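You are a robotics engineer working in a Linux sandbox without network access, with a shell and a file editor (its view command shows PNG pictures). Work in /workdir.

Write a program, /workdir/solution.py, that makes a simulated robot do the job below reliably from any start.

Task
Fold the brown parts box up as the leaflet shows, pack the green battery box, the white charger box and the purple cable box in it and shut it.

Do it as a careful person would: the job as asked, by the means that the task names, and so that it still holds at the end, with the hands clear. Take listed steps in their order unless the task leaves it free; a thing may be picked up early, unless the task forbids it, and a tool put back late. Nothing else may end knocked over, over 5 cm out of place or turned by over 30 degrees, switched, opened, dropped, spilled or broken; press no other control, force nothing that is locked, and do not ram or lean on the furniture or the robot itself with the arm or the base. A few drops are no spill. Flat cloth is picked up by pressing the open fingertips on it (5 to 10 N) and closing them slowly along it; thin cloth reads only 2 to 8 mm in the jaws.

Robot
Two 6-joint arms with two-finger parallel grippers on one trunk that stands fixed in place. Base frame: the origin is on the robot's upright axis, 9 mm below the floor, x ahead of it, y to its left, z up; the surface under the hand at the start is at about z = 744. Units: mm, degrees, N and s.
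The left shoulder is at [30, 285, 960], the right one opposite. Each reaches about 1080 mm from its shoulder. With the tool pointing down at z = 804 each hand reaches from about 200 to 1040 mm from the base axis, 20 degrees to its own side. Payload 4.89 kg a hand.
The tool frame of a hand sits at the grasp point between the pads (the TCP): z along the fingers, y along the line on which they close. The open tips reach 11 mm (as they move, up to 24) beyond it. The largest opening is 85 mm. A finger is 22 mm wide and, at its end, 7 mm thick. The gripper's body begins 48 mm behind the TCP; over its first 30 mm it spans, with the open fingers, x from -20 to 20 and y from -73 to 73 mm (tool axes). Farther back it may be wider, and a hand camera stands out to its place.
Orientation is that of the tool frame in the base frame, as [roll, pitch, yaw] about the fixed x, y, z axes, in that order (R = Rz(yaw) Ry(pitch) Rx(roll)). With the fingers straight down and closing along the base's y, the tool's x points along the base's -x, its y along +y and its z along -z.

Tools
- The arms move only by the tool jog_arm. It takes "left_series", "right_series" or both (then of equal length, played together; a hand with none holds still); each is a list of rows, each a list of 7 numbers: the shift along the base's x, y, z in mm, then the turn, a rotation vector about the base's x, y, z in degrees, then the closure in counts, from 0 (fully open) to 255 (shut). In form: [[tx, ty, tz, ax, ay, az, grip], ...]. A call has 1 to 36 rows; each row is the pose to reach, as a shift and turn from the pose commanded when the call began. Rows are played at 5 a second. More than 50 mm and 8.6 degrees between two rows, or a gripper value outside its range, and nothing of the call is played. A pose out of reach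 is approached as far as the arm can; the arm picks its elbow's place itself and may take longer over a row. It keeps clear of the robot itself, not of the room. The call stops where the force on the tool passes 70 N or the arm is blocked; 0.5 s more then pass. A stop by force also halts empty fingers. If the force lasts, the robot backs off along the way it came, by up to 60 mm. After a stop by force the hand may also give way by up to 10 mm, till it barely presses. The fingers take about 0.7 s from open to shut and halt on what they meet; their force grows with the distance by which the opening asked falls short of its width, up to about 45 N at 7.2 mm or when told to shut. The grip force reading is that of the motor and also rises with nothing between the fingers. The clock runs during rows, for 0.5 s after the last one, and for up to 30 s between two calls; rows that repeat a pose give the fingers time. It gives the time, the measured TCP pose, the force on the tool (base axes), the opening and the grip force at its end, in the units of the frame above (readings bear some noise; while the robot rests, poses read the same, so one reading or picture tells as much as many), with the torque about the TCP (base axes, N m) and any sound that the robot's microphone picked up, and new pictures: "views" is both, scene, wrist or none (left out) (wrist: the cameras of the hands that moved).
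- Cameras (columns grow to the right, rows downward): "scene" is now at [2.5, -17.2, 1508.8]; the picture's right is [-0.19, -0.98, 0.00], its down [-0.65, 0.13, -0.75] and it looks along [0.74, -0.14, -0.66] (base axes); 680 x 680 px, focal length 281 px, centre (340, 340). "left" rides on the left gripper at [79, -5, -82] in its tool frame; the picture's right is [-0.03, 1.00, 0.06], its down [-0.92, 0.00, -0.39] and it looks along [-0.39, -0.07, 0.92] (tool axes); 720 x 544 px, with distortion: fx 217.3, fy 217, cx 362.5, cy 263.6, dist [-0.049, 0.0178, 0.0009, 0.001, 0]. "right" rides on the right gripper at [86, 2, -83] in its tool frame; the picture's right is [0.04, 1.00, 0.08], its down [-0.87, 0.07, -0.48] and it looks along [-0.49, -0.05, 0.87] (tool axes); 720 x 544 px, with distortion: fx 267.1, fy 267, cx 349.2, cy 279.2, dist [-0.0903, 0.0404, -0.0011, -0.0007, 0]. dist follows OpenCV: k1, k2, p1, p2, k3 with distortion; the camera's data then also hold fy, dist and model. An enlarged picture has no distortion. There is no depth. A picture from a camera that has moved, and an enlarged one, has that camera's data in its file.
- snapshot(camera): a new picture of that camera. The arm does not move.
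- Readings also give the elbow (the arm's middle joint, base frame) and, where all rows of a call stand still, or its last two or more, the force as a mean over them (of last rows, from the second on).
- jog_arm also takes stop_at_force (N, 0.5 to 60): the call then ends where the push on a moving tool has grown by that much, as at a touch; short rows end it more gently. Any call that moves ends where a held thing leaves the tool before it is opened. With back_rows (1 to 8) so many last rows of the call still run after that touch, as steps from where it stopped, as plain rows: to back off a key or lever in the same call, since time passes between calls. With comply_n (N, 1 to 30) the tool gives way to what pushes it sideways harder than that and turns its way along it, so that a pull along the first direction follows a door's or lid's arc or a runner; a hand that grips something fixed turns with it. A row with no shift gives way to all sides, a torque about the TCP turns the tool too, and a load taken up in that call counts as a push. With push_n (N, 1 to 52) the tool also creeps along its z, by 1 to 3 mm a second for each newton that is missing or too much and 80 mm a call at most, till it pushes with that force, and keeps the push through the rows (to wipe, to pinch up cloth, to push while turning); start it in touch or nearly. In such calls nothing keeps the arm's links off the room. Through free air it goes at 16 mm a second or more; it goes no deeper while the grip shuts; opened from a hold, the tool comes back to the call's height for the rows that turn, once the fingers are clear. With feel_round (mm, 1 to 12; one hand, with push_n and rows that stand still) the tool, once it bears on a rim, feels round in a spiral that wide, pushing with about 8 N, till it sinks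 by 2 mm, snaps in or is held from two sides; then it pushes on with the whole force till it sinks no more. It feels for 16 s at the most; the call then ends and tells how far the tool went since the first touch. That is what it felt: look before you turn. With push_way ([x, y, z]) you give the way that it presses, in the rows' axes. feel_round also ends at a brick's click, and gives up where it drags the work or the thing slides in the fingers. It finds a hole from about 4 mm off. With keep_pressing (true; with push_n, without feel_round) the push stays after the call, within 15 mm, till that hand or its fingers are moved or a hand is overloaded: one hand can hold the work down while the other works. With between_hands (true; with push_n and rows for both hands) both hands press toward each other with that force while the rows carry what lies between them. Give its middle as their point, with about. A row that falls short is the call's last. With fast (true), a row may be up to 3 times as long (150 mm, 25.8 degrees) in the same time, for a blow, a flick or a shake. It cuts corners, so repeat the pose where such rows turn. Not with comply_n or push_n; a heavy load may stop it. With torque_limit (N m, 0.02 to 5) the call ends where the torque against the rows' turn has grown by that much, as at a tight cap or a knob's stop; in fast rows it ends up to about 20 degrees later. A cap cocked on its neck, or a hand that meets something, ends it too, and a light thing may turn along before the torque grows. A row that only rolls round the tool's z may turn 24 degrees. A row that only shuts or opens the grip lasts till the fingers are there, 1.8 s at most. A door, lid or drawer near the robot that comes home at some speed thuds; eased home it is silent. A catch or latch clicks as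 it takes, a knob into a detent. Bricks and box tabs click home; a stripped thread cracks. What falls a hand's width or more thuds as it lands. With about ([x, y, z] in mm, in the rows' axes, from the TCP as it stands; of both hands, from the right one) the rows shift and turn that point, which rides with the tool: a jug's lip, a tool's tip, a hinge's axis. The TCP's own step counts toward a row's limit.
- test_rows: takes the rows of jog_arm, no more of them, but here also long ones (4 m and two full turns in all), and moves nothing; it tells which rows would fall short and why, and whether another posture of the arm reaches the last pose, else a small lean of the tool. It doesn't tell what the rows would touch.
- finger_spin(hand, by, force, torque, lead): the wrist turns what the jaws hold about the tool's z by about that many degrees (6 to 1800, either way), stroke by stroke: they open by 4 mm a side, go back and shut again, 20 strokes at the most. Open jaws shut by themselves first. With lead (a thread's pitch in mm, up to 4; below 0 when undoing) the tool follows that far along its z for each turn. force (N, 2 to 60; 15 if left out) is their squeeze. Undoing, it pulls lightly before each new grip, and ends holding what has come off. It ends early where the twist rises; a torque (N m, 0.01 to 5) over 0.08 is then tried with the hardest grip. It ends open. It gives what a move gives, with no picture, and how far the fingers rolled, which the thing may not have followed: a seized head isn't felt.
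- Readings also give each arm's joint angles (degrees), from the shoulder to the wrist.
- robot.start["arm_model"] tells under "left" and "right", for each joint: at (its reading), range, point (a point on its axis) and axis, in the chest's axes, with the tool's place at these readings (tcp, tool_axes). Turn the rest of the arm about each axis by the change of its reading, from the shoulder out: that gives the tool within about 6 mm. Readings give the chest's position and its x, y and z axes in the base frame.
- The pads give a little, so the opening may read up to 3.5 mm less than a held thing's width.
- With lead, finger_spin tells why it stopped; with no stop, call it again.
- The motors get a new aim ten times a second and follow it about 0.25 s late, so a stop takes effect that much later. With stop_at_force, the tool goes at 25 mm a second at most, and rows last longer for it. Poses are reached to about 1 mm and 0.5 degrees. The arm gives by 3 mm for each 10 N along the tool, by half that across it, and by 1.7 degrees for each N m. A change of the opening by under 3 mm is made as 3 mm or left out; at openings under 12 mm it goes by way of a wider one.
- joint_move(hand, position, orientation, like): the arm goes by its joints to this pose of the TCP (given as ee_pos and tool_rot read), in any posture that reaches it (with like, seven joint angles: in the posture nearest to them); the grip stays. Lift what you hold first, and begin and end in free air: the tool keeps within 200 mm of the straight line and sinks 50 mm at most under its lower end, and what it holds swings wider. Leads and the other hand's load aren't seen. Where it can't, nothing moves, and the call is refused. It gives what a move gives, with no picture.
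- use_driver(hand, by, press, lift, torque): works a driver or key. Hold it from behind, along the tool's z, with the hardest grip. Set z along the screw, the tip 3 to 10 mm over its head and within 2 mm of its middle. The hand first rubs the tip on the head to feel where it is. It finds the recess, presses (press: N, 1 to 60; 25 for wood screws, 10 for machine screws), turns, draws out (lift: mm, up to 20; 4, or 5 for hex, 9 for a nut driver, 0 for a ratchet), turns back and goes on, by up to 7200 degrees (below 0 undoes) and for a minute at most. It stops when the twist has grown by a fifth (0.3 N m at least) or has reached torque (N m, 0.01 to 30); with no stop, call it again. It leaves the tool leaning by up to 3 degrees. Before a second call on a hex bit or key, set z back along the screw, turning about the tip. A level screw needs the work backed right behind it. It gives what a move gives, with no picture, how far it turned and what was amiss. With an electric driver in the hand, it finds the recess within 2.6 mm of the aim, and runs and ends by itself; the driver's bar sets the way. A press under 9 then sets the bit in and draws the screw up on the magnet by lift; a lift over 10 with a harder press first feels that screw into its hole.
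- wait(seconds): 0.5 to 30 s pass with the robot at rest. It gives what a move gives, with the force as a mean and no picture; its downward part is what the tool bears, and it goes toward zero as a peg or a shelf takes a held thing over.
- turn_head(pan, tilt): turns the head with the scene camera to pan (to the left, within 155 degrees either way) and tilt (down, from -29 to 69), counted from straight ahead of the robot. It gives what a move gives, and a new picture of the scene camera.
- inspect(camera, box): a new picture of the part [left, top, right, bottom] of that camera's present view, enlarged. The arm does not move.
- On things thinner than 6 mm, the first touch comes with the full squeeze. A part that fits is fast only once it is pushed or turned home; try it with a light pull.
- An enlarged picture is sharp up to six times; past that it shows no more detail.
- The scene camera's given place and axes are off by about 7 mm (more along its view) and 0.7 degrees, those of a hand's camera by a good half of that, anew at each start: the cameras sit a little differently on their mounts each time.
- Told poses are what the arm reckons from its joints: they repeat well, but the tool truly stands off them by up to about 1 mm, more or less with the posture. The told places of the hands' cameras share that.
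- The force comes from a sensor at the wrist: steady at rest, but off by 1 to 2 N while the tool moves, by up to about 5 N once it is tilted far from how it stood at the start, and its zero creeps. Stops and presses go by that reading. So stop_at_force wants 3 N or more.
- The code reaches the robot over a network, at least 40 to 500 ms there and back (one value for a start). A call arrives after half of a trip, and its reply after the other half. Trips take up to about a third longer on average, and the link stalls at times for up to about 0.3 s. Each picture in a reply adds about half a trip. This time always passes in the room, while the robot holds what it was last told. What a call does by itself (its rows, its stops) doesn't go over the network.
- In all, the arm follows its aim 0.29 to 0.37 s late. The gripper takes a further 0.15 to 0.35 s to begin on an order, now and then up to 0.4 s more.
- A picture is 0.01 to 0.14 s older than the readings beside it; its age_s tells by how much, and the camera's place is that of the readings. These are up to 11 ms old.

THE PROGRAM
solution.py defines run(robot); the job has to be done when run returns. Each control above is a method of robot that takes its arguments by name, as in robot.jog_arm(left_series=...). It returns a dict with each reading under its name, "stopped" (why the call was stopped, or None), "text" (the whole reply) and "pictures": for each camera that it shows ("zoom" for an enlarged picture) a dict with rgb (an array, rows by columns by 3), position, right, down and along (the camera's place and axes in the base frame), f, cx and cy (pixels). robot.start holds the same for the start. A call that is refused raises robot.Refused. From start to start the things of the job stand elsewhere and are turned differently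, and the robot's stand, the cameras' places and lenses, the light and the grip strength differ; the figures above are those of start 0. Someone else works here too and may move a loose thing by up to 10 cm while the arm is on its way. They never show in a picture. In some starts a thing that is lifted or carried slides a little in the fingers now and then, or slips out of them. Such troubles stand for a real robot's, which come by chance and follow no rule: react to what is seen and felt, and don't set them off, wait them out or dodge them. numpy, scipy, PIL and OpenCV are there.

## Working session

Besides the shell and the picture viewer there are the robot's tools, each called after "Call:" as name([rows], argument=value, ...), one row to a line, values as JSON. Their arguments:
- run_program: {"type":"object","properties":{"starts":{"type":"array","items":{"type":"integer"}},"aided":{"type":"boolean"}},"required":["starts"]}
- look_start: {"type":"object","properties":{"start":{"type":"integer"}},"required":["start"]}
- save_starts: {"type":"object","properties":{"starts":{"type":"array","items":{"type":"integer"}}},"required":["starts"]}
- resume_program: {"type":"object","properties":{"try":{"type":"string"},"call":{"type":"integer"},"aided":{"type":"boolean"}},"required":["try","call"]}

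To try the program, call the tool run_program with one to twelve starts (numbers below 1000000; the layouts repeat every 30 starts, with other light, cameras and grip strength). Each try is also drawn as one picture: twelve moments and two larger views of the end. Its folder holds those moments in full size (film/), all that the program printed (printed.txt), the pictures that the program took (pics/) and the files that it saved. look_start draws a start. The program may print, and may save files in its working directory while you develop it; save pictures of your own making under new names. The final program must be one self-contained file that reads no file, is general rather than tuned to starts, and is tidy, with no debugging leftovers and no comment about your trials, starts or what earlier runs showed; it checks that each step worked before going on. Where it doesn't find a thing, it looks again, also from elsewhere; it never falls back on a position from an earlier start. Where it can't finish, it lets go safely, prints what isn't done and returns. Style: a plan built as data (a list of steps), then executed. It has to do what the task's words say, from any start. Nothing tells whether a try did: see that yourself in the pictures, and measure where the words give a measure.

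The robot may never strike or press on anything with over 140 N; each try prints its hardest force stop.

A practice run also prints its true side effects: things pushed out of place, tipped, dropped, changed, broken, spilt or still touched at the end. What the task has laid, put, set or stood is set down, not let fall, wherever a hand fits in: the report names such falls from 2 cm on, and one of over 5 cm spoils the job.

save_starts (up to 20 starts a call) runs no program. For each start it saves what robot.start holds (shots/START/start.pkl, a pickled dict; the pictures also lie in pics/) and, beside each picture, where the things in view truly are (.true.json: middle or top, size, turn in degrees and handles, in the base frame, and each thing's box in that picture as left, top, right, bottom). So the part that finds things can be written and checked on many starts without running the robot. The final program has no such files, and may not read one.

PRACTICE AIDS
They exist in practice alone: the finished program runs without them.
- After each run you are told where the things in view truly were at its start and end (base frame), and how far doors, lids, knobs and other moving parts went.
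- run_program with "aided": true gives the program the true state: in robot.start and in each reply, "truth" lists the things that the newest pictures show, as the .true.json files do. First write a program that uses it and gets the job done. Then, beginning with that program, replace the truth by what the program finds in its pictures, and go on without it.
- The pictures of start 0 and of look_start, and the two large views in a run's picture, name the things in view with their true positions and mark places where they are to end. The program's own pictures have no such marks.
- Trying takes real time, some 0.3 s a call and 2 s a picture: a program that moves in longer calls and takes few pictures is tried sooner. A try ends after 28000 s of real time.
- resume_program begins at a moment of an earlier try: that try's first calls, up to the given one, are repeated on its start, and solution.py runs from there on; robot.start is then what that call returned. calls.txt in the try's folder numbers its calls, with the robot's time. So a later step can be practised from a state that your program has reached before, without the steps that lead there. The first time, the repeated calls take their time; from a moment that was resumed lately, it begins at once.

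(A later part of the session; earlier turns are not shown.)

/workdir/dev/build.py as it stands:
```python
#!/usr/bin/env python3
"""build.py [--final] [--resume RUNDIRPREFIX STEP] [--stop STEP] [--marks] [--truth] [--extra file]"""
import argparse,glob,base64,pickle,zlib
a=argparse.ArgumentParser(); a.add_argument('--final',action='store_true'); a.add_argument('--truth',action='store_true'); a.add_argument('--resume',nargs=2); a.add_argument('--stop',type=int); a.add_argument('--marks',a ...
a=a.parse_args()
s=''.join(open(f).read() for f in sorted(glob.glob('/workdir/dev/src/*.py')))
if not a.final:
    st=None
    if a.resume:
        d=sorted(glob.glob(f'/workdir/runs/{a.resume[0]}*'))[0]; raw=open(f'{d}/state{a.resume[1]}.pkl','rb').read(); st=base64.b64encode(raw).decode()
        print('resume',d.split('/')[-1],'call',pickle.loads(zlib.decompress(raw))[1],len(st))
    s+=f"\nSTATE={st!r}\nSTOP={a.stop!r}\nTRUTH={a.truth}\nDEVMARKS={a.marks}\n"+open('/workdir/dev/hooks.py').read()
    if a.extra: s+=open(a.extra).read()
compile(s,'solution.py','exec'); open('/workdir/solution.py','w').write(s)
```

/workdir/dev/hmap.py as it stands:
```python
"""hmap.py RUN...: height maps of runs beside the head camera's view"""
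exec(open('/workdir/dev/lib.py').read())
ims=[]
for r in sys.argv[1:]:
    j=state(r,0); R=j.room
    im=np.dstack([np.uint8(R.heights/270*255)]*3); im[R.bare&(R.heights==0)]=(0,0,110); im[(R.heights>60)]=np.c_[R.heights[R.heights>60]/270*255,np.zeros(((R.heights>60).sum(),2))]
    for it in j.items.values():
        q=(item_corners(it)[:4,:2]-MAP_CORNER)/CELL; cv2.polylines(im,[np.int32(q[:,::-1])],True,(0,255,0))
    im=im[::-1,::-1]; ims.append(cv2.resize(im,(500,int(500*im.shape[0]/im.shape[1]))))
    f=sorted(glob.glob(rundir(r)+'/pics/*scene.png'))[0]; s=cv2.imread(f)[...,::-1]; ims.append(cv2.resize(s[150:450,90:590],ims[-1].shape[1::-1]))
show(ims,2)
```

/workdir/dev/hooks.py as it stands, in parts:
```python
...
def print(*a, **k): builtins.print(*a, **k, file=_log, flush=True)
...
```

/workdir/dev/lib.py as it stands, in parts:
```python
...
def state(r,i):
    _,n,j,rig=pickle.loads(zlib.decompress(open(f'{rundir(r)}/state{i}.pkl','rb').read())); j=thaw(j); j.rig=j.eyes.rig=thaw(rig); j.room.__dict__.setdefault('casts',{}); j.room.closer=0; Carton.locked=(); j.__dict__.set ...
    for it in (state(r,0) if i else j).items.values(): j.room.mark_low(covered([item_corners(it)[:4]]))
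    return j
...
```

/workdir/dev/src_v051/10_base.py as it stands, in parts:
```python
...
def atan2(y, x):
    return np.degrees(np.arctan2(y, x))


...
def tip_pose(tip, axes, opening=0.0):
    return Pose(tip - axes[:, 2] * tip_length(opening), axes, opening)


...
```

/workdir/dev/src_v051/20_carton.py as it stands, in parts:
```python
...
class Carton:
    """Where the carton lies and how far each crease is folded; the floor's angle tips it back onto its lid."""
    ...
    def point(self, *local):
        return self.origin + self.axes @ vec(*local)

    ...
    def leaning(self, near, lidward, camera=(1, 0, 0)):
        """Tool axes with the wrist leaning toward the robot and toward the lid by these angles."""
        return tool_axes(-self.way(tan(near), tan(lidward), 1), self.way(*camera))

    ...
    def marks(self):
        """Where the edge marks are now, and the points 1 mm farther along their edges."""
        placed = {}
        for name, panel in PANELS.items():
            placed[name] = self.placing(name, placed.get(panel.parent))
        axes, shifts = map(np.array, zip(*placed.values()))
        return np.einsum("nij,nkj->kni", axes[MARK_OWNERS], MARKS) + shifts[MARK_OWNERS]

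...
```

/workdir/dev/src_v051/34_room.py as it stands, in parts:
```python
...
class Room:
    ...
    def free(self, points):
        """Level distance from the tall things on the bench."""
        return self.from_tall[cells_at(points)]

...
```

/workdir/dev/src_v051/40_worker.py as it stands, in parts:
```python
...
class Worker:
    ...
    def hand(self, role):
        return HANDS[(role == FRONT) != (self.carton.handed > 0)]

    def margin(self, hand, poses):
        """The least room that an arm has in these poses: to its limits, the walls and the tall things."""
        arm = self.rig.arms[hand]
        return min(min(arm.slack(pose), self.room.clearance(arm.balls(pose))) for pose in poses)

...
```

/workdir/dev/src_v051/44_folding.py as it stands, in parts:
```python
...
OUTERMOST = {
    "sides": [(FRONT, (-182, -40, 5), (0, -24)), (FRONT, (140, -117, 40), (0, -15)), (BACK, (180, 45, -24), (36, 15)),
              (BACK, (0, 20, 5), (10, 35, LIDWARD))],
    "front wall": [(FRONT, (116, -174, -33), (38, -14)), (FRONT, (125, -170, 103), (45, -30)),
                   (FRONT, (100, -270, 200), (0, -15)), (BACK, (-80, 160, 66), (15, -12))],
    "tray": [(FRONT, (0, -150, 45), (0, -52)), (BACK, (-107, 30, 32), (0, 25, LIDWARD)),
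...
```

```bash
cd /workdir/dev && python3 build.py --final && rm -rf src_v052 && cp -r src src_v052 && awk 'length>120' ../solution.py | wc -l && python3 -m pyflakes ../solution.py 2>&1 | head -3
```

```text
0
python3.13: No module named pyflakes
```

Call:
run_program(starts=[183,185,160,168,169,172,174,177,179,181])

```text
start 183: the program ran to its end; ended at 802 s after 415 calls; force stops 0; side effects: none; picture: runs/052_start183/film.png
truly, at the start (base frame, mm): brown parts box middle [826.0, -64.0, 742.0], turned -173.0 degrees; green battery box middle [844.0, 216.0, 749.0], turned -155.0 degrees; brown parts box inside top [826.0, -66.0, 743.0], turned -173.0 degrees; white charger box middle [843.0, -464.0, 754.0], turned 13.0 degrees; purple cable box middle [737.0, -468.0, 750.0], turned -109.0 degrees; brown parts box right front ear middle [688.0, 27.0, 742.0], turned to -0.0 degrees (shut 90.0, open 0.0); brown parts box right lid wing middle [733.0, -288.0, 742.0], turned to 0.0 degrees (shut 90.0, open 0.0); brown parts box right side middle [700.0, -79.0, 742.0], turned to 0.0 degrees (shut 90.0, open 0.0); brown parts box right back ear middle [712.0, -183.0, 742.0], turned to 0.0 degrees (shut 90.0, open 0.0); brown parts box inner wall middle [808.0, 97.0, 742.0], turned to -0.0 degrees (shut 90.0, open 0.0); brown parts box wall top middle [811.0, 69.0, 742.0], turned to -0.0 degrees (shut 90.0, open 0.0); brown parts box front wall middle [814.0, 41.0, 742.0], turned to -0.0 degrees (shut 90.0, open 0.0); brown parts box lid flap middle [861.0, -368.0, 742.0], turned to 0.0 degrees (shut 90.0, open 0.0); brown parts box lid middle [850.0, -271.0, 742.0], turned to 0.0 degrees (shut 90.0, open 0.0); brown parts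 box back wall middle [838.0, -169.0, 742.0], turned to -0.0 degrees (shut 90.0, open 0.0); brown parts box left front ear middle [940.0, 56.0, 742.0], turned to -0.0 degrees (shut 90.0, open 0.0)
truly, at the end (base frame, mm): brown parts box wall top middle [812.0, 217.0, 794.0], turned to 88.6 degrees (shut 90.0, open 0.0); brown parts box front wall middle [812.0, 220.0, 768.0], turned to 89.5 degrees (shut 90.0, open 0.0); brown parts box inner wall middle [813.0, 214.0, 769.0], turned to 90.6 degrees (shut 90.0, open 0.0); brown parts box lid flap middle [813.0, 211.0, 769.0], turned to 86.5 degrees (shut 90.0, open 0.0); brown parts box right lid wing middle [718.0, 133.0, 772.0], turned to 89.2 degrees (shut 90.0, open 0.0); brown parts box right side middle [715.0, 135.0, 768.0], turned to 89.6 degrees (shut 90.0, open 0.0); brown parts box right back ear middle [746.0, 59.0, 768.0], turned to 89.5 degrees (shut 90.0, open 0.0); brown parts box lid middle [816.0, 134.0, 793.0], turned to 93.4 degrees (shut 90.0, open 0.0); brown parts box back wall middle [819.0, 59.0, 768.0], turned to 87.8 degrees (shut 90.0, open 0.0); brown parts box left side middle [917.0, 144.0, 768.0], turned to 89.4 degrees (shut 90.0, open 0.0)
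truly, parts that move: brown parts box right front ear turns from 90 (shut) to 0 (open) degrees: -0 at the start, -19.3 to 141.9 on the way, 89.6 at the end; brown parts box right lid wing turns from 90 (shut) to 0 (open) degrees: 0 at the start, 0 to 166.2 on the way, 89.2 at the end; brown parts box right side turns from 90 (shut) to 0 (open) degrees: 0 at the start, 0 to 146.8 on the way, 89.6 at the end; brown parts box right back ear turns from 90 (shut) to 0 (open) degrees: 0 at the start, -19.2 to 170.3 on the way, 89.5 at the end; brown parts box inner wall turns from 90 (shut) to 0 (open) degrees: -0 at the start, -0 to 107 on the way, 90.6 at the end; brown parts box wall top turns from 90 (shut) to 0 (open) degrees: -0 at the start, -0 to 115.8 on the way, 88.6 at the end; brown parts box front wall turns from 90 (shut) to 0 (open) degrees: -0 at the start, -0 to 95.2 on the way, 89.5 at the end; brown parts box lid flap turns from 90 (shut) to 0 (open) degrees: 0 at the start, 0 to 97.5 on the way, 86.5 at the end
clear the way to the bench's edge: the jaws did not meet the green battery box
The carton is folded, packed and shut.

start 185: the program ran to its end; ended at 698 s after 394 calls; force stops 0; side effects: none; picture: runs/052_start185/film.png
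truly, at the start (base frame, mm): brown parts box middle [796.0, 9.0, 741.0], turned -165.0 degrees; green battery box middle [746.0, 343.0, 749.0], turned -22.0 degrees; brown parts box inside top [796.0, 8.0, 742.0], turned -165.0 degrees; white charger box middle [1094.0, -364.0, 752.0], turned 103.0 degrees; purple cable box middle [882.0, -463.0, 750.0], turned -119.0 degrees; brown parts box right lid wing middle [737.0, -226.0, 741.0], turned to 0.0 degrees (shut 90.0, open 0.0); brown parts box right back ear middle [701.0, -125.0, 741.0], turned to 0.0 degrees (shut 90.0, open 0.0); brown parts box right front ear middle [646.0, 79.0, 741.0], turned to -0.0 degrees (shut 90.0, open 0.0); brown parts box lid middle [850.0, -192.0, 741.0], turned to 0.0 degrees (shut 90.0, open 0.0); brown parts box lid flap middle [875.0, -287.0, 741.0], turned to 0.0 degrees (shut 90.0, open 0.0); brown parts box right side middle [673.0, -24.0, 741.0], turned to 0.0 degrees (shut 90.0, open 0.0); brown parts box inner wall middle [754.0, 165.0, 741.0], turned to -0.0 degrees (shut 90.0, open 0.0); brown parts box wall top middle [762.0, 138.0, 741.0], turned to -0.0 degrees (shut 90.0, open 0.0); brown parts box back wall middle [823.0, -93.0, 741.0], turned to -0.0 degrees (shut 90.0, open 0.0); brown parts box front wall middle [769.0, 111.0, 741.0], turned to -0.0 degrees (shut 90.0, open 0.0)
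truly, at the end (base frame, mm): brown parts box wall top middle [773.0, 155.0, 793.0], turned to 88.4 degrees (shut 90.0, open 0.0); brown parts box front wall middle [773.0, 157.0, 767.0], turned to 89.5 degrees (shut 90.0, open 0.0); brown parts box inner wall middle [774.0, 152.0, 768.0], turned to 90.8 degrees (shut 90.0, open 0.0); brown parts box lid flap middle [774.0, 149.0, 768.0], turned to 86.8 degrees (shut 90.0, open 0.0); brown parts box right lid wing middle [689.0, 61.0, 771.0], turned to 89.8 degrees (shut 90.0, open 0.0); brown parts box right side middle [685.0, 63.0, 767.0], turned to 89.3 degrees (shut 90.0, open 0.0); brown parts box lid middle [786.0, 73.0, 792.0], turned to 93.1 degrees (shut 90.0, open 0.0); brown parts box back wall middle [798.0, -1.0, 767.0], turned to 87.9 degrees (shut 90.0, open 0.0); brown parts box left side middle [886.0, 94.0, 767.0], turned to 89.3 degrees (shut 90.0, open 0.0)
truly, parts that move: brown parts box right lid wing turns from 90 (shut) to 0 (open) degrees: 0 at the start, 0 to 167.2 on the way, 89.8 at the end; brown parts box right back ear turns from 90 (shut) to 0 (open) degrees: 0 at the start, -17 to 171.7 on the way, 89.8 at the end; brown parts box right front ear turns from 90 (shut) to 0 (open) degrees: -0 at the start, -17.1 to 138.1 on the way, 89.6 at the end; brown parts box lid turns from 90 (shut) to 0 (open) degrees: 0 at the start, -2 to 93.1 on the way, 93.1 at the end; brown parts box lid flap turns from 90 (shut) to 0 (open) degrees: 0 at the start, 0 to 99 on the way, 86.8 at the end; brown parts box right side turns from 90 (shut) to 0 (open) degrees: 0 at the start, 0 to 145.9 on the way, 89.3 at the end; brown parts box inner wall turns from 90 (shut) to 0 (open) degrees: -0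 at the start, -0 to 105.7 on the way, 90.8 at the end; brown parts box wall top turns from 90 (shut) to 0 (open) degrees: -0 at the start, -0 to 111.6 on the way, 88.4 at the end
The carton is folded, packed and shut.

start 160: the program ran to its end; ended at 718 s after 415 calls; force stops 0; side effects: none; picture: runs/052_start160/film.png
truly, at the start (base frame, mm): brown parts box middle [764.0, -187.0, 743.0], turned 158.0 degrees; green battery box middle [570.0, -600.0, 751.0], turned 152.0 degrees; brown parts box inside top [763.0, -189.0, 744.0], turned 158.0 degrees; white charger box middle [985.0, -471.0, 755.0], turned 129.0 degrees; purple cable box middle [812.0, 205.0, 750.0], turned 9.0 degrees; brown parts box right front ear middle [686.0, -41.0, 743.0], turned to -0.0 degrees (shut 90.0, open 0.0); brown parts box right side middle [646.0, -140.0, 743.0], turned to 0.0 degrees (shut 90.0, open 0.0); brown parts box right lid wing middle [575.0, -339.0, 743.0], turned to 0.0 degrees (shut 90.0, open 0.0); brown parts box lid flap middle [648.0, -471.0, 743.0], turned to 0.0 degrees (shut 90.0, open 0.0); brown parts box right back ear middle [607.0, -237.0, 743.0], turned to 0.0 degrees (shut 90.0, open 0.0); brown parts box wall top middle [814.0, -63.0, 743.0], turned to -0.0 degrees (shut 90.0, open 0.0); brown parts box front wall middle [804.0, -90.0, 743.0], turned to -0.0 degrees (shut 90.0, open 0.0); brown parts box inner wall middle [825.0, -37.0, 743.0], turned to -0.0 degrees (shut 90.0, open 0.0); brown parts box lid middle [685.0, -380.0, 743.0], turned to 0.0 degrees (shut 90.0, open 0.0)
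truly, at the end (base frame, mm): brown parts box wall top middle [731.0, 310.0, 795.0], turned to 90.1 degrees (shut 90.0, open 0.0); brown parts box front wall middle [732.0, 312.0, 769.0], turned to 89.5 degrees (shut 90.0, open 0.0); brown parts box inner wall middle [731.0, 307.0, 769.0], turned to 89.1 degrees (shut 90.0, open 0.0); brown parts box lid flap middle [731.0, 304.0, 769.0], turned to 86.1 degrees (shut 90.0, open 0.0); brown parts box right side middle [627.0, 236.0, 769.0], turned to 89.4 degrees (shut 90.0, open 0.0); brown parts box right back ear middle [652.0, 158.0, 769.0], turned to 89.5 degrees (shut 90.0, open 0.0); brown parts box right lid wing middle [631.0, 234.0, 772.0], turned to 89.2 degrees (shut 90.0, open 0.0); brown parts box lid middle [728.0, 227.0, 793.0], turned to 93.8 degrees (shut 90.0, open 0.0); brown parts box back wall middle [725.0, 152.0, 769.0], turned to 87.8 degrees (shut 90.0, open 0.0); brown parts box left side middle [830.0, 229.0, 769.0], turned to 89.4 degrees (shut 90.0, open 0.0)
truly, parts that move: brown parts box right front ear turns from 90 (shut) to 0 (open) degrees: -0 at the start, -21.4 to 140.8 on the way, 89.6 at the end; brown parts box right side turns from 90 (shut) to 0 (open) degrees: 0 at the start, 0 to 147.6 on the way, 89.4 at the end; brown parts box right lid wing turns from 90 (shut) to 0 (open) degrees: 0 at the start, 0 to 169.1 on the way, 89.2 at the end; brown parts box lid flap turns from 90 (shut) to 0 (open) degrees: 0 at the start, 0 to 96.7 on the way, 86.1 at the end; brown parts box right back ear turns from 90 (shut) to 0 (open) degrees: 0 at the start, -21.4 to 168.3 on the way, 89.5 at the end; brown parts box wall top turns from 90 (shut) to 0 (open) degrees: -0 at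 the start, -0 to 115.2 on the way, 90.1 at the end; brown parts box front wall turns from 90 (shut) to 0 (open) degrees: -0 at the start, -0 to 96 on the way, 89.5 at the end; brown parts box inner wall turns from 90 (shut) to 0 (open) degrees: -0 at the start, -0 to 105.6 on the way, 89.1 at the end
The carton is folded, packed and shut.

start 168: the program ran to its end; ended at 1025 s after 489 calls; force stops 0; side effects: none; picture: runs/052_start168/film.png
truly, at the start (base frame, mm): brown parts box middle [767.0, -168.0, 730.0], turned 167.0 degrees; green battery box middle [673.0, 109.0, 737.0], turned -141.0 degrees; brown parts box inside top [766.0, -170.0, 731.0], turned 167.0 degrees; white charger box middle [888.0, -478.0, 742.0], turned 179.0 degrees; purple cable box middle [828.0, -593.0, 739.0], turned -44.0 degrees; brown parts box right lid wing middle [605.0, -348.0, 730.0], turned to 0.0 degrees (shut 90.0, open 0.0); brown parts box lid flap middle [699.0, -466.0, 730.0], turned to 0.0 degrees (shut 90.0, open 0.0); brown parts box right front ear middle [667.0, -36.0, 730.0], turned to -0.0 degrees (shut 90.0, open 0.0); brown parts box lid middle [720.0, -371.0, 730.0], turned to 0.0 degrees (shut 90.0, open 0.0); brown parts box right back ear middle [620.0, -243.0, 730.0], turned to 0.0 degrees (shut 90.0, open 0.0); brown parts box right side middle [643.0, -140.0, 730.0], turned to 0.0 degrees (shut 90.0, open 0.0); brown parts box back wall middle [743.0, -271.0, 730.0], turned to -0.0 degrees (shut 90.0, open 0.0); brown parts box inner wall middle [803.0, -10.0, 730.0], turned to -0.0 degrees (shut 90.0, open 0.0); brown parts box wall top middle [797.0, -38.0, 730.0], turned to -0.0 degrees (shut 90.0, open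 0.0); brown parts box front wall middle [790.0, -65.0, 730.0], turned to -0.0 degrees (shut 90.0, open 0.0); brown parts box left lid wing middle [835.0, -401.0, 730.0], turned to 0.0 degrees (shut 90.0, open 0.0)
truly, at the end (base frame, mm): brown parts box wall top middle [721.0, 362.0, 783.0], turned to 90.4 degrees (shut 90.0, open 0.0); brown parts box front wall middle [721.0, 364.0, 757.0], turned to 89.5 degrees (shut 90.0, open 0.0); brown parts box inner wall middle [721.0, 359.0, 757.0], turned to 88.9 degrees (shut 90.0, open 0.0); brown parts box lid flap middle [722.0, 355.0, 758.0], turned to 86.6 degrees (shut 90.0, open 0.0); brown parts box right lid wing middle [627.0, 278.0, 761.0], turned to 90.3 degrees (shut 90.0, open 0.0); brown parts box right side middle [623.0, 280.0, 757.0], turned to 90.0 degrees (shut 90.0, open 0.0); brown parts box right back ear middle [654.0, 204.0, 756.0], turned to 89.5 degrees (shut 90.0, open 0.0); brown parts box lid middle [725.0, 279.0, 781.0], turned to 93.3 degrees (shut 90.0, open 0.0); brown parts box back wall middle [727.0, 204.0, 757.0], turned to 87.8 degrees (shut 90.0, open 0.0); brown parts box left side middle [826.0, 288.0, 757.0], turned to 89.4 degrees (shut 90.0, open 0.0)
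truly, parts that move: brown parts box right lid wing turns from 90 (shut) to 0 (open) degrees: 0 at the start, 0 to 165.1 on the way, 90.3 at the end; brown parts box lid flap turns from 90 (shut) to 0 (open) degrees: 0 at the start, 0 to 97.3 on the way, 86.6 at the end; brown parts box right front ear turns from 90 (shut) to 0 (open) degrees: -0 at the start, -16.8 to 141.3 on the way, 89.6 at the end; brown parts box lid turns from 90 (shut) to 0 (open) degrees: 0 at the start, -1.8 to 93.3 on the way, 93.3 at the end; brown parts box right back ear turns from 90 (shut) to 0 (open) degrees: 0 at the start, -16.8 to 171.8 on the way, 89.5 at the end; brown parts box right side turns from 90 (shut) to 0 (open) degrees: 0 at the start, 0 to 145.8 on the way, 90 at the end; brown parts box back wall turns from 90 (shut) to 0 (open) degrees: -0 at the start, -0.1 to 90.5 on the way, 87.8 at the end; brown parts box inner wall turns from 90 (shut) to 0 (open) degrees: -0 at the start, -0 to 95.7 on the way, 88.9 at the end
pack the green battery box: it slipped out of the fingers
pack the white charger box: it slipped out of the fingers
The carton is folded, packed and shut.

start 169: the program ran to its end; ended at 782 s after 379 calls; force stops 0; side effects: none; picture: runs/052_start169/film.png
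truly, at the start (base frame, mm): brown parts box middle [754.0, 64.0, 736.0], turned 175.0 degrees; green battery box middle [752.0, 442.0, 743.0], turned -56.0 degrees; brown parts box inside top [754.0, 63.0, 737.0], turned 175.0 degrees; white charger box middle [1003.0, -277.0, 746.0], turned -103.0 degrees; purple cable box middle [711.0, -358.0, 744.0], turned -168.0 degrees; brown parts box right front ear middle [637.0, 181.0, 736.0], turned to -0.0 degrees (shut 90.0, open 0.0); brown parts box inner wall middle [768.0, 225.0, 736.0], turned to -0.0 degrees (shut 90.0, open 0.0); brown parts box wall top middle [765.0, 197.0, 736.0], turned to -0.0 degrees (shut 90.0, open 0.0); brown parts box front wall middle [763.0, 169.0, 736.0], turned to -0.0 degrees (shut 90.0, open 0.0); brown parts box right side middle [627.0, 75.0, 736.0], turned to -0.0 degrees (shut 90.0, open 0.0); brown parts box lid flap middle [728.0, -241.0, 736.0], turned to 0.0 degrees (shut 90.0, open 0.0); brown parts box left front ear middle [889.0, 159.0, 736.0], turned to -0.0 degrees (shut 90.0, open 0.0); brown parts box right lid wing middle [619.0, -137.0, 736.0], turned to 0.0 degrees (shut 90.0, open 0.0); brown parts box lid middle [736.0, -143.0, 736.0], turned to 0.0 degrees (shut 90.0, open 0.0); brown parts box left side middle [881.0, 53.0, 736.0], turned to 0.0 degrees (shut 90.0, open 0.0); brown parts box right back ear middle [619.0, -30.0, 736.0], turned to 0.0 degrees (shut 90.0, open 0.0)
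truly, at the end (base frame, mm): brown parts box wall top middle [725.0, 222.0, 788.0], turned to 88.5 degrees (shut 90.0, open 0.0); brown parts box front wall middle [725.0, 225.0, 762.0], turned to 89.5 degrees (shut 90.0, open 0.0); brown parts box inner wall middle [726.0, 220.0, 763.0], turned to 90.7 degrees (shut 90.0, open 0.0); brown parts box lid flap middle [726.0, 216.0, 764.0], turned to 87.3 degrees (shut 90.0, open 0.0); brown parts box right back ear middle [673.0, 59.0, 762.0], turned to 90.2 degrees (shut 90.0, open 0.0); brown parts box right lid wing middle [640.0, 131.0, 766.0], turned to 90.5 degrees (shut 90.0, open 0.0); brown parts box right side middle [635.0, 132.0, 762.0], turned to 89.3 degrees (shut 90.0, open 0.0); brown parts box lid middle [736.0, 141.0, 787.0], turned to 92.7 degrees (shut 90.0, open 0.0); brown parts box back wall middle [746.0, 66.0, 762.0], turned to 88.3 degrees (shut 90.0, open 0.0); brown parts box left side middle [836.0, 159.0, 762.0], turned to 89.3 degrees (shut 90.0, open 0.0)
truly, parts that move: brown parts box right front ear turns from 90 (shut) to 0 (open) degrees: -0 at the start, -22 to 140 on the way, 89.6 at the end; brown parts box inner wall turns from 90 (shut) to 0 (open) degrees: -0 at the start, -0 to 106.6 on the way, 90.7 at the end; brown parts box wall top turns from 90 (shut) to 0 (open) degrees: -0 at the start, -0 to 111.4 on the way, 88.5 at the end; brown parts box front wall turns from 90 (shut) to 0 (open) degrees: -0 at the start, -0 to 95 on the way, 89.5 at the end; brown parts box right side turns from 90 (shut) to 0 (open) degrees: -0 at the start, -0 to 147.9 on the way, 89.3 at the end; brown parts box lid flap turns from 90 (shut) to 0 (open) degrees: 0 at the start, 0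 to 97.8 on the way, 87.3 at the end; brown parts box left front ear turns from 90 (shut) to 0 (open) degrees: -0 at the start, -27.8 to 137.2 on the way, 89.6 at the end; brown parts box right lid wing turns from 90 (shut) to 0 (open) degrees: 0 at the start, 0 to 167.6 on the way, 90.5 at the end
The carton is folded, packed and shut.

start 172: the program ran to its end; ended at 770 s after 381 calls; force stops 0; side effects: none; picture: runs/052_start172/film.png
truly, at the start (base frame, mm): brown parts box middle [739.0, 2.0, 743.0], turned 180.0 degrees; green battery box middle [701.0, -423.0, 751.0], turned 22.0 degrees; brown parts box inside top [739.0, 1.0, 744.0], turned 180.0 degrees; white charger box middle [837.0, 376.0, 754.0], turned 25.0 degrees; purple cable box middle [838.0, -507.0, 751.0], turned -150.0 degrees; brown parts box right front ear middle [612.0, 108.0, 743.0], turned to -0.0 degrees (shut 90.0, open 0.0); brown parts box front wall middle [739.0, 107.0, 743.0], turned to -0.0 degrees (shut 90.0, open 0.0); brown parts box wall top middle [739.0, 136.0, 743.0], turned to -0.0 degrees (shut 90.0, open 0.0); brown parts box right side middle [612.0, 2.0, 743.0], turned to -0.0 degrees (shut 90.0, open 0.0); brown parts box inner wall middle [739.0, 164.0, 743.0], turned to -0.0 degrees (shut 90.0, open 0.0); brown parts box right back ear middle [612.0, -103.0, 743.0], turned to 0.0 degrees (shut 90.0, open 0.0); brown parts box left front ear middle [866.0, 108.0, 743.0], turned to -0.0 degrees (shut 90.0, open 0.0); brown parts box back wall middle [739.0, -104.0, 743.0], turned to -0.0 degrees (shut 90.0, open 0.0); brown parts box right lid wing middle [621.0, -210.0, 743.0], turned to 0.0 degrees (shut 90.0, open 0.0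); brown parts box left side middle [866.0, 2.0, 743.0], turned to 0.0 degrees (shut 90.0, open 0.0); brown parts box lid flap middle [739.0, -304.0, 743.0], turned to 0.0 degrees (shut 90.0, open 0.0)
truly, at the end (base frame, mm): brown parts box wall top middle [717.0, 188.0, 795.0], turned to 88.9 degrees (shut 90.0, open 0.0); brown parts box front wall middle [717.0, 190.0, 769.0], turned to 89.5 degrees (shut 90.0, open 0.0); brown parts box inner wall middle [717.0, 185.0, 769.0], turned to 90.3 degrees (shut 90.0, open 0.0); brown parts box lid flap middle [718.0, 181.0, 770.0], turned to 86.5 degrees (shut 90.0, open 0.0); brown parts box right lid wing middle [630.0, 96.0, 773.0], turned to 89.9 degrees (shut 90.0, open 0.0); brown parts box right side middle [626.0, 98.0, 769.0], turned to 89.4 degrees (shut 90.0, open 0.0); brown parts box lid middle [727.0, 105.0, 793.0], turned to 93.3 degrees (shut 90.0, open 0.0); brown parts box back wall middle [737.0, 31.0, 769.0], turned to 87.8 degrees (shut 90.0, open 0.0); brown parts box left side middle [827.0, 123.0, 769.0], turned to 89.4 degrees (shut 90.0, open 0.0)
truly, parts that move: brown parts box right front ear turns from 90 (shut) to 0 (open) degrees: -0 at the start, -20.8 to 136.9 on the way, 89.6 at the end; brown parts box front wall turns from 90 (shut) to 0 (open) degrees: -0 at the start, -0 to 92.1 on the way, 89.5 at the end; brown parts box wall top turns from 90 (shut) to 0 (open) degrees: -0 at the start, -0 to 110 on the way, 88.9 at the end; brown parts box right side turns from 90 (shut) to 0 (open) degrees: -0 at the start, -0 to 147.4 on the way, 89.4 at the end; brown parts box inner wall turns from 90 (shut) to 0 (open) degrees: -0 at the start, -0 to 106.5 on the way, 90.3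 at the end; brown parts box right back ear turns from 90 (shut) to 0 (open) degrees: 0 at the start, -20.8 to 170.7 on the way, 89.6 at the end; brown parts box left front ear turns from 90 (shut) to 0 (open) degrees: -0 at the start, -25.5 to 137 on the way, 89.6 at the end; brown parts box back wall turns from 90 (shut) to 0 (open) degrees: -0 at the start, -0.2 to 90.5 on the way, 87.8 at the end
The carton is folded, packed and shut.

start 174: the program ran to its end; ended at 670 s after 402 calls; force stops 0; side effects: none; picture: runs/052_start174/film.png
truly, at the start (base frame, mm): brown parts box middle [780.0, 13.0, 745.0], turned -168.0 degrees; green battery box middle [775.0, 268.0, 753.0], turned 36.0 degrees; brown parts box inside top [781.0, 12.0, 746.0], turned -168.0 degrees; white charger box middle [875.0, -355.0, 756.0], turned -45.0 degrees; purple cable box middle [869.0, -448.0, 753.0], turned -76.0 degrees; brown parts box right front ear middle [634.0, 91.0, 745.0], turned to -0.0 degrees (shut 90.0, open 0.0); brown parts box right lid wing middle [709.0, -218.0, 745.0], turned to 0.0 degrees (shut 90.0, open 0.0); brown parts box right back ear middle [678.0, -116.0, 745.0], turned to 0.0 degrees (shut 90.0, open 0.0); brown parts box inner wall middle [746.0, 172.0, 745.0], turned to -0.0 degrees (shut 90.0, open 0.0); brown parts box wall top middle [752.0, 144.0, 745.0], turned to -0.0 degrees (shut 90.0, open 0.0); brown parts box front wall middle [758.0, 117.0, 745.0], turned to -0.0 degrees (shut 90.0, open 0.0); brown parts box right side middle [656.0, -13.0, 745.0], turned to 0.0 degrees (shut 90.0, open 0.0); brown parts box lid middle [824.0, -190.0, 745.0], turned to 0.0 degrees (shut 90.0, open 0.0); brown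 parts box lid flap middle [844.0, -286.0, 745.0], turned to 0.0 degrees (shut 90.0, open 0.0); brown parts box back wall middle [802.0, -90.0, 745.0], turned to -0.0 degrees (shut 90.0, open 0.0)
truly, at the end (base frame, mm): brown parts box wall top middle [718.0, 184.0, 797.0], turned to 89.6 degrees (shut 90.0, open 0.0); brown parts box front wall middle [718.0, 186.0, 772.0], turned to 89.5 degrees (shut 90.0, open 0.0); brown parts box inner wall middle [718.0, 181.0, 772.0], turned to 89.6 degrees (shut 90.0, open 0.0); brown parts box lid flap middle [719.0, 178.0, 772.0], turned to 86.6 degrees (shut 90.0, open 0.0); brown parts box right lid wing middle [629.0, 94.0, 775.0], turned to 90.1 degrees (shut 90.0, open 0.0); brown parts box right side middle [625.0, 96.0, 771.0], turned to 89.4 degrees (shut 90.0, open 0.0); brown parts box right back ear middle [661.0, 22.0, 771.0], turned to 89.5 degrees (shut 90.0, open 0.0); brown parts box lid middle [727.0, 101.0, 796.0], turned to 93.3 degrees (shut 90.0, open 0.0); brown parts box back wall middle [734.0, 27.0, 771.0], turned to 87.8 degrees (shut 90.0, open 0.0); brown parts box left side middle [827.0, 117.0, 771.0], turned to 89.4 degrees (shut 90.0, open 0.0)
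truly, parts that move: brown parts box right front ear turns from 90 (shut) to 0 (open) degrees: -0 at the start, -18.6 to 139.5 on the way, 89.6 at the end; brown parts box right lid wing turns from 90 (shut) to 0 (open) degrees: 0 at the start, 0 to 167.3 on the way, 90.1 at the end; brown parts box right back ear turns from 90 (shut) to 0 (open) degrees: 0 at the start, -18.6 to 171.1 on the way, 89.5 at the end; brown parts box inner wall turns from 90 (shut) to 0 (open) degrees: -0 at the start, -0 to 106.4 on the way, 89.6 at the end; brown parts box wall top turns from 90 (shut) to 0 (open) degrees: -0 at the start, -0 to 114.6 on the way, 89.6 at the end; brown parts box front wall turns from 90 (shut) to 0 (open) degrees: -0 at the start, -0 to 95.2 on the way, 89.5 at the end; brown parts box right side turns from 90 (shut) to 0 (open) degrees: 0 at the start, 0 to 146.5 on the way, 89.4 at the end; brown parts box lid turns from 90 (shut) to 0 (open) degrees: 0 at the start, -2 to 93.3 on the way, 93.3 at the end
The carton is folded, packed and shut.

start 177: the program ran to its end; ended at 686 s after 409 calls; force stops 0; side effects: none; picture: runs/052_start177/film.png
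truly, at the start (base frame, mm): brown parts box middle [811.0, -118.0, 737.0], turned -166.0 degrees; green battery box middle [757.0, -487.0, 745.0], turned -165.0 degrees; brown parts box inside top [811.0, -119.0, 738.0], turned -166.0 degrees; white charger box middle [916.0, -553.0, 748.0], turned 56.0 degrees; purple cable box middle [948.0, 127.0, 746.0], turned 171.0 degrees; brown parts box inner wall middle [772.0, 40.0, 737.0], turned to -0.0 degrees (shut 90.0, open 0.0); brown parts box wall top middle [779.0, 12.0, 737.0], turned to -0.0 degrees (shut 90.0, open 0.0); brown parts box right front ear middle [663.0, -45.0, 737.0], turned to -0.0 degrees (shut 90.0, open 0.0); brown parts box front wall middle [786.0, -15.0, 737.0], turned to -0.0 degrees (shut 90.0, open 0.0); brown parts box right lid wing middle [747.0, -351.0, 737.0], turned to 0.0 degrees (shut 90.0, open 0.0); brown parts box right back ear middle [713.0, -250.0, 737.0], turned to 0.0 degrees (shut 90.0, open 0.0); brown parts box left front ear middle [909.0, 16.0, 737.0], turned to -0.0 degrees (shut 90.0, open 0.0); brown parts box right side middle [688.0, -148.0, 737.0], turned to 0.0 degrees (shut 90.0, open 0.0); brown parts box left side middle [934.0, -87.0, 737.0], turned to 0.0 degrees (shut 90.0, open 0.0); brown parts box lid middle [861.0, -319.0, 737.0], turned to 0.0 degrees (shut 90.0, open 0.0)
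truly, at the end (base frame, mm): brown parts box wall top middle [816.0, 236.0, 789.0], turned to 89.4 degrees (shut 90.0, open 0.0); brown parts box front wall middle [816.0, 238.0, 763.0], turned to 89.5 degrees (shut 90.0, open 0.0); brown parts box inner wall middle [816.0, 233.0, 764.0], turned to 89.8 degrees (shut 90.0, open 0.0); brown parts box lid flap middle [816.0, 230.0, 764.0], turned to 86.7 degrees (shut 90.0, open 0.0); brown parts box right lid wing middle [719.0, 156.0, 767.0], turned to 89.9 degrees (shut 90.0, open 0.0); brown parts box right side middle [715.0, 158.0, 763.0], turned to 89.3 degrees (shut 90.0, open 0.0); brown parts box lid middle [817.0, 153.0, 788.0], turned to 93.2 degrees (shut 90.0, open 0.0); brown parts box right back ear middle [744.0, 81.0, 763.0], turned to 89.5 degrees (shut 90.0, open 0.0); brown parts box back wall middle [817.0, 78.0, 763.0], turned to 87.8 degrees (shut 90.0, open 0.0); brown parts box left side middle [918.0, 159.0, 763.0], turned to 89.3 degrees (shut 90.0, open 0.0)
truly, parts that move: brown parts box inner wall turns from 90 (shut) to 0 (open) degrees: -0 at the start, -0 to 102 on the way, 89.8 at the end; brown parts box wall top turns from 90 (shut) to 0 (open) degrees: -0 at the start, -0 to 116.1 on the way, 89.4 at the end; brown parts box right front ear turns from 90 (shut) to 0 (open) degrees: -0 at the start, -19.2 to 140 on the way, 89.6 at the end; brown parts box front wall turns from 90 (shut) to 0 (open) degrees: -0 at the start, -0 to 96.4 on the way, 89.5 at the end; brown parts box right lid wing turns from 90 (shut) to 0 (open) degrees: 0 at the start, 0 to 169.2 on the way, 89.9 at the end; brown parts box right back ear turns from 90 (shut) to 0 (open) degrees: 0 at the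 start, -19.1 to 171.1 on the way, 89.5 at the end; brown parts box left front ear turns from 90 (shut) to 0 (open) degrees: -0 at the start, -27.4 to 138.1 on the way, 89.6 at the end; brown parts box right side turns from 90 (shut) to 0 (open) degrees: 0 at the start, 0 to 146.7 on the way, 89.3 at the end
The carton is folded, packed and shut.

start 179: the program ran to its end; ended at 677 s after 417 calls; force stops 0; side effects: none; picture: runs/052_start179/film.png
truly, at the start (base frame, mm): brown parts box middle [795.0, 21.0, 728.0], turned 176.0 degrees; green battery box middle [695.0, -421.0, 736.0], turned -173.0 degrees; brown parts box inside top [795.0, 20.0, 729.0], turned 176.0 degrees; white charger box middle [815.0, -335.0, 739.0], turned -85.0 degrees; purple cable box middle [886.0, 243.0, 736.0], turned 106.0 degrees; brown parts box right lid wing middle [664.0, -183.0, 728.0], turned to 0.0 degrees (shut 90.0, open 0.0); brown parts box right front ear middle [676.0, 135.0, 728.0], turned to -0.0 degrees (shut 90.0, open 0.0); brown parts box lid flap middle [776.0, -284.0, 728.0], turned to 0.0 degrees (shut 90.0, open 0.0); brown parts box right back ear middle [662.0, -76.0, 728.0], turned to 0.0 degrees (shut 90.0, open 0.0); brown parts box inner wall middle [806.0, 182.0, 728.0], turned to -0.0 degrees (shut 90.0, open 0.0); brown parts box wall top middle [804.0, 155.0, 728.0], turned to -0.0 degrees (shut 90.0, open 0.0); brown parts box lid middle [782.0, -186.0, 728.0], turned to 0.0 degrees (shut 90.0, open 0.0); brown parts box front wall middle [802.0, 126.0, 728.0], turned to -0.0 degrees (shut 90.0, open 0.0); brown parts box right side middle [668.0, 29.0, 728.0], turned to 0.0 degrees (shut 90.0, open 0.0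); brown parts box back wall middle [788.0, -85.0, 728.0], turned to -0.0 degrees (shut 90.0, open 0.0); alcohol spray bottle middle [914.0, 496.0, 831.0], turned -123.0 degrees
truly, at the end (base frame, mm): brown parts box middle [674.0, -87.0, 728.0], turned 142.0 degrees; green battery box middle [948.0, -448.0, 736.0], turned -88.0 degrees; brown parts box inside top [673.0, -88.0, 729.0], turned 142.0 degrees; white charger box middle [914.0, -335.0, 739.0], turned -88.0 degrees; purple cable box middle [868.0, 272.0, 736.0], turned 92.0 degrees; brown parts box right lid wing middle [451.0, -181.0, 728.0], turned to 0.1 degrees (shut 90.0, open 0.0); brown parts box wall top middle [722.0, -26.0, 780.0], turned to 88.4 degrees (shut 90.0, open 0.0); brown parts box lid flap middle [486.0, -328.0, 728.0], turned to 0.2 degrees (shut 90.0, open 0.0); brown parts box lid middle [546.0, -251.0, 728.0], turned to -0.0 degrees (shut 90.0, open 0.0); brown parts box front wall middle [723.0, -24.0, 754.0], turned to 89.5 degrees (shut 90.0, open 0.0); brown parts box inner wall middle [720.0, -29.0, 755.0], turned to 90.8 degrees (shut 90.0, open 0.0); brown parts box right back ear middle [569.0, -103.0, 754.0], turned to 90.4 degrees (shut 90.0, open 0.0); brown parts box right side middle [594.0, -25.0, 754.0], turned to 89.1 degrees (shut 90.0, open 0.0); brown parts box back wall middle [609.0, -171.0, 728.0], turned to 0.0 degrees (shut 90.0, open 0.0); brown parts box left lid wing middle [637.0, -327.0, 729.0], turned to 1.2 degrees (shut 90.0, open 0.0); brown parts box left back ear middle [685.0, -194.0, 754.0], turned to 89.7 degrees (shut 90.0, open 0.0)
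truly, parts that move: brown parts box right lid wing turns from 90 (shut) to 0 (open) degrees: 0 at the start, 0 to 0.1 on the way, 0.1 at the end; brown parts box right front ear turns from 90 (shut) to 0 (open) degrees: -0 at the start, -17.9 to 140.2 on the way, 89.6 at the end; brown parts box lid flap turns from 90 (shut) to 0 (open) degrees: 0 at the start, 0 to 0.2 on the way, 0.2 at the end; brown parts box right back ear turns from 90 (shut) to 0 (open) degrees: 0 at the start, -17.9 to 170.4 on the way, 90.4 at the end; brown parts box inner wall turns from 90 (shut) to 0 (open) degrees: -0 at the start, -0 to 104.9 on the way, 90.8 at the end; brown parts box wall top turns from 90 (shut) to 0 (open) degrees: -0 at the start, -0 to 110.4 on the way, 88.4 at the end; brown parts box lid turns from 90 (shut) to 0 (open) degrees: 0 at the start, 0 to 0 on the way, -0 at the end; brown parts box front wall turns from 90 (shut) to 0 (open) degrees: -0 at the start, -0 to 92.6 on the way, 89.5 at the end
choose a place for the lid: there is no place at the bench's edge that both hands can work at
choose a place for the lid: there is no place at the bench's edge that both hands can work at
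choose a place for the lid: there is no place at the bench's edge that both hands can work at
Not done: choose a place for the lid; clear the way there; slide the carton there; fold the back wall up; fold the far wing; fold the flap; fold the near wing; stand the carton on the bench; pack the green battery box; pack the white charger box; pack the purple cable box; see that all three lie in the carton; shut the lid with its wings and flap inside

start 181: the program ran to its end; ended at 766 s after 417 calls; force stops 0; side effects: none; picture: runs/052_start181/film.png
truly, at the start (base frame, mm): brown parts box middle [811.0, -73.0, 737.0], turned 15.0 degrees; green battery box middle [726.0, 351.0, 745.0], turned 1.0 degrees; brown parts box inside top [810.0, -72.0, 738.0], turned 15.0 degrees; white charger box middle [967.0, -462.0, 747.0], turned -61.0 degrees; purple cable box middle [1070.0, -421.0, 745.0], turned 15.0 degrees; alcohol spray bottle middle [802.0, -573.0, 840.0], turned -19.0 degrees; brown parts box left front ear middle [717.0, -209.0, 737.0], turned to -0.0 degrees (shut 90.0, open 0.0); brown parts box left lid wing middle [641.0, 99.0, 737.0], turned to 0.0 degrees (shut 90.0, open 0.0); brown parts box inner wall middle [854.0, -229.0, 737.0], turned to -0.0 degrees (shut 90.0, open 0.0); brown parts box wall top middle [846.0, -203.0, 737.0], turned to -0.0 degrees (shut 90.0, open 0.0); brown parts box lid flap middle [730.0, 222.0, 737.0], turned to 0.0 degrees (shut 90.0, open 0.0); brown parts box front wall middle [839.0, -175.0, 737.0], turned to -0.0 degrees (shut 90.0, open 0.0); brown parts box lid middle [756.0, 127.0, 737.0], turned to 0.0 degrees (shut 90.0, open 0.0); brown parts box left side middle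 [688.0, -107.0, 737.0], turned to 0.0 degrees (shut 90.0, open 0.0); brown parts box left back ear middle [661.0, -5.0, 737.0], turned to 0.0 degrees (shut 90.0, open 0.0); brown parts box back wall middle [783.0, 29.0, 737.0], turned to -0.0 degrees (shut 90.0, open 0.0)
truly, at the end (base frame, mm): brown parts box wall top middle [772.0, -124.0, 789.0], turned to 88.9 degrees (shut 90.0, open 0.0); brown parts box front wall middle [772.0, -126.0, 763.0], turned to 89.5 degrees (shut 90.0, open 0.0); brown parts box inner wall middle [772.0, -121.0, 763.0], turned to 90.3 degrees (shut 90.0, open 0.0); brown parts box lid flap middle [772.0, -118.0, 765.0], turned to 86.9 degrees (shut 90.0, open 0.0); brown parts box left lid wing middle [675.0, -44.0, 768.0], turned to 90.1 degrees (shut 90.0, open 0.0); brown parts box left side middle [671.0, -46.0, 763.0], turned to 89.3 degrees (shut 90.0, open 0.0); brown parts box left back ear middle [699.0, 31.0, 763.0], turned to 89.5 degrees (shut 90.0, open 0.0); brown parts box lid middle [772.0, -41.0, 788.0], turned to 92.9 degrees (shut 90.0, open 0.0); brown parts box back wall middle [772.0, 34.0, 763.0], turned to 87.7 degrees (shut 90.0, open 0.0); alcohol spray bottle middle [802.0, -573.0, 840.0], turned -19.0 degrees; brown parts box right side middle [874.0, -47.0, 763.0], turned to 89.3 degrees (shut 90.0, open 0.0)
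truly, parts that move: brown parts box left front ear turns from 90 (shut) to 0 (open) degrees: -0 at the start, -20.4 to 140.1 on the way, 89.6 at the end; brown parts box left lid wing turns from 90 (shut) to 0 (open) degrees: 0 at the start, 0 to 169 on the way, 90.1 at the end; brown parts box inner wall turns from 90 (shut) to 0 (open) degrees: -0 at the start, -0 to 105.7 on the way, 90.3 at the end; brown parts box wall top turns from 90 (shut) to 0 (open) degrees: -0 at the start, -0 to 114 on the way, 88.9 at the end; brown parts box lid flap turns from 90 (shut) to 0 (open) degrees: 0 at the start, 0 to 98.4 on the way, 86.9 at the end; brown parts box front wall turns from 90 (shut) to 0 (open) degrees: -0 at the start, -0 to 94.7 on the way, 89.5 at the end; brown parts box lid turns from 90 (shut) to 0 (open) degrees: 0 at the start, -2 to 92.9 on the way, 92.9 at the end; brown parts box left side turns from 90 (shut) to 0 (open) degrees: 0 at the start, 0 to 147.3 on the way, 89.3 at the end
The carton is folded, packed and shut.
```

```bash
cd /workdir/dev; python3 build.py --stop 1
```

```text
(no output)
```

Call:
run_program(starts=[179], aided=true)

```text
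start 179: the program ran to its end; ended at 27 s after 13 calls; force stops 0; side effects: none; picture: runs/053_start179/film.png
truly, at the start (base frame, mm): brown parts box middle [795.0, 21.0, 728.0], turned 176.0 degrees; green battery box middle [695.0, -421.0, 736.0], turned -173.0 degrees; brown parts box inside top [795.0, 20.0, 729.0], turned 176.0 degrees; white charger box middle [815.0, -335.0, 739.0], turned -85.0 degrees; purple cable box middle [886.0, 243.0, 736.0], turned 106.0 degrees; brown parts box right lid wing middle [664.0, -183.0, 728.0], turned to 0.0 degrees (shut 90.0, open 0.0); brown parts box right front ear middle [676.0, 135.0, 728.0], turned to -0.0 degrees (shut 90.0, open 0.0); brown parts box lid flap middle [776.0, -284.0, 728.0], turned to 0.0 degrees (shut 90.0, open 0.0); brown parts box right back ear middle [662.0, -76.0, 728.0], turned to 0.0 degrees (shut 90.0, open 0.0); brown parts box inner wall middle [806.0, 182.0, 728.0], turned to -0.0 degrees (shut 90.0, open 0.0); brown parts box wall top middle [804.0, 155.0, 728.0], turned to -0.0 degrees (shut 90.0, open 0.0); brown parts box lid middle [782.0, -186.0, 728.0], turned to 0.0 degrees (shut 90.0, open 0.0); brown parts box front wall middle [802.0, 126.0, 728.0], turned to -0.0 degrees (shut 90.0, open 0.0); brown parts box right side middle [668.0, 29.0, 728.0], turned to 0.0 degrees (shut 90.0, open 0.0); brown parts box back wall middle [788.0, -85.0, 728.0], turned to -0.0 degrees (shut 90.0, open 0.0); alcohol spray bottle middle [914.0, 496.0, 831.0], turned -123.0 degrees
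truly, at the end (base frame, mm): brown parts box middle [795.0, 21.0, 728.0], turned 176.0 degrees; green battery box middle [695.0, -421.0, 736.0], turned -173.0 degrees; brown parts box inside top [795.0, 20.0, 729.0], turned 176.0 degrees; white charger box middle [815.0, -335.0, 739.0], turned -85.0 degrees; purple cable box middle [886.0, 243.0, 736.0], turned 106.0 degrees; brown parts box back wall middle [788.0, -85.0, 728.0], turned to 0.0 degrees (shut 90.0, open 0.0); brown parts box front wall middle [802.0, 126.0, 728.0], turned to -0.0 degrees (shut 90.0, open 0.0); brown parts box left side middle [922.0, 13.0, 728.0], turned to 0.0 degrees (shut 90.0, open 0.0); brown parts box right side middle [668.0, 29.0, 728.0], turned to 0.0 degrees (shut 90.0, open 0.0); brown parts box wall top middle [804.0, 155.0, 728.0], turned to 0.0 degrees (shut 90.0, open 0.0); brown parts box inner wall middle [806.0, 182.0, 728.0], turned to 0.0 degrees (shut 90.0, open 0.0); brown parts box left back ear middle [915.0, -92.0, 728.0], turned to 0.0 degrees (shut 90.0, open 0.0); brown parts box right back ear middle [662.0, -76.0, 728.0], turned to 0.0 degrees (shut 90.0, open 0.0); brown parts box left front ear middle [929.0, 119.0, 728.0], turned to -0.0 degrees (shut 90.0, open 0.0); brown parts box right front ear middle [676.0, 135.0, 728.0], turned to -0.0 degrees (shut 90.0, open 0.0); brown parts box lid middle [782.0, -186.0, 728.0], turned to -0.0 degrees (shut 90.0, open 0.0)
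truly, parts that move: brown parts box right lid wing turns from 90 (shut) to 0 (open) degrees: 0 at the start, 0 to 0 on the way, 0 at the end; brown parts box right front ear turns from 90 (shut) to 0 (open) degrees: -0 at the start, -0 to -0 on the way, -0 at the end; brown parts box lid flap turns from 90 (shut) to 0 (open) degrees: 0 at the start, 0 to 0 on the way, 0 at the end; brown parts box right back ear turns from 90 (shut) to 0 (open) degrees: 0 at the start, 0 to 0 on the way, 0 at the end; brown parts box inner wall turns from 90 (shut) to 0 (open) degrees: -0 at the start, -0 to -0 on the way, 0 at the end; brown parts box wall top turns from 90 (shut) to 0 (open) degrees: -0 at the start, -0 to -0 on the way, 0 at the end; brown parts box lid turns from 90 (shut) to 0 (open) degrees: 0 at the start, 0 to 0 on the way, -0 at the end; brown parts box front wall turns from 90 (shut) to 0 (open) degrees: -0 at the start, -0 to -0 on the way, -0 at the end
```

```bash
cd /workdir/dev && python3 build.py --final; python3 hmap.py 053_start179 033_start59; cat > /tmp/c.py <<'E'
exec(open('/workdir/dev/lib.py').read())
for r in '053_start179','033_start59':
    j=state(r,0); room=j.room; c=j.carton
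    print(room.ends,room.depth,room.edge,room.inward*100,room.walls,list(j.items))
    bearing = atan2(room.inward[1], room.inward[0]) - 90* c.handed
    for y in (0,100,200):
        spot=Carton(room.point(55,y-room.edge[1]),bearing,c.handed)
        print(y,int(room.free(spot.marks()[0]).min()),[int(j.margin(j.hand(role), [tip_pose(spot.point(*tip), spot.leaning(*lean))])) for part in OUTERMOST for role, tip, lean in OUTERMOST[part]])
E
python3 /tmp/c.py
```

```text
[-604.   597.1] 692.7447733318128 [593.6 -44.2 727.8] [99.9  3.8  0. ] [(-1, np.float64(-618.9710170748568)), (1, np.float64(612.1426867344258))] ['green battery box', 'purple cable box', 'white charger box']
0 221 [65, -10, 25, 78, 4, -43, -55, 148, -28, 118, 108, 46, -9, 23, 21, -14, 2, -6, 22, 39, -5]
100 218 [55, -47, 30, 78, -48, -70, -57, 158, -61, 118, 130, 54, -42, 21, 43, 65, 37, 40, 60, 76, 34]
200 155 [19, -70, 33, 78, -67, -70, -107, 127, -140, 73, 129, 44, -70, 20, 48, 104, 35, 87, 75, 75, 69]
[-600.5  598.1] 694.4123953638483 [594.9 -44.2 726.9] [99.9  4.2  0. ] [(-1, np.float64(-615.5250065733214))] ['green battery box', 'purple cable box', 'white charger box']
0 222 [92, 154, 27, 78, 62, 45, 180, 146, 69, 118, 106, 84, 183, 24, 23, -17, 2, -9, 20, 36, -7]
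100 222 [86, 152, 31, 78, 41, -2, 181, 158, 76, 118, 130, 84, 164, 23, 45, 62, 39, 38, 57, 74, 31]
200 165 [29, 131, 34, 78, -6, -22, 185, 126, 88, 72, 128, 84, 124, 21, 50, 104, 36, 86, 75, 75, 69]
```

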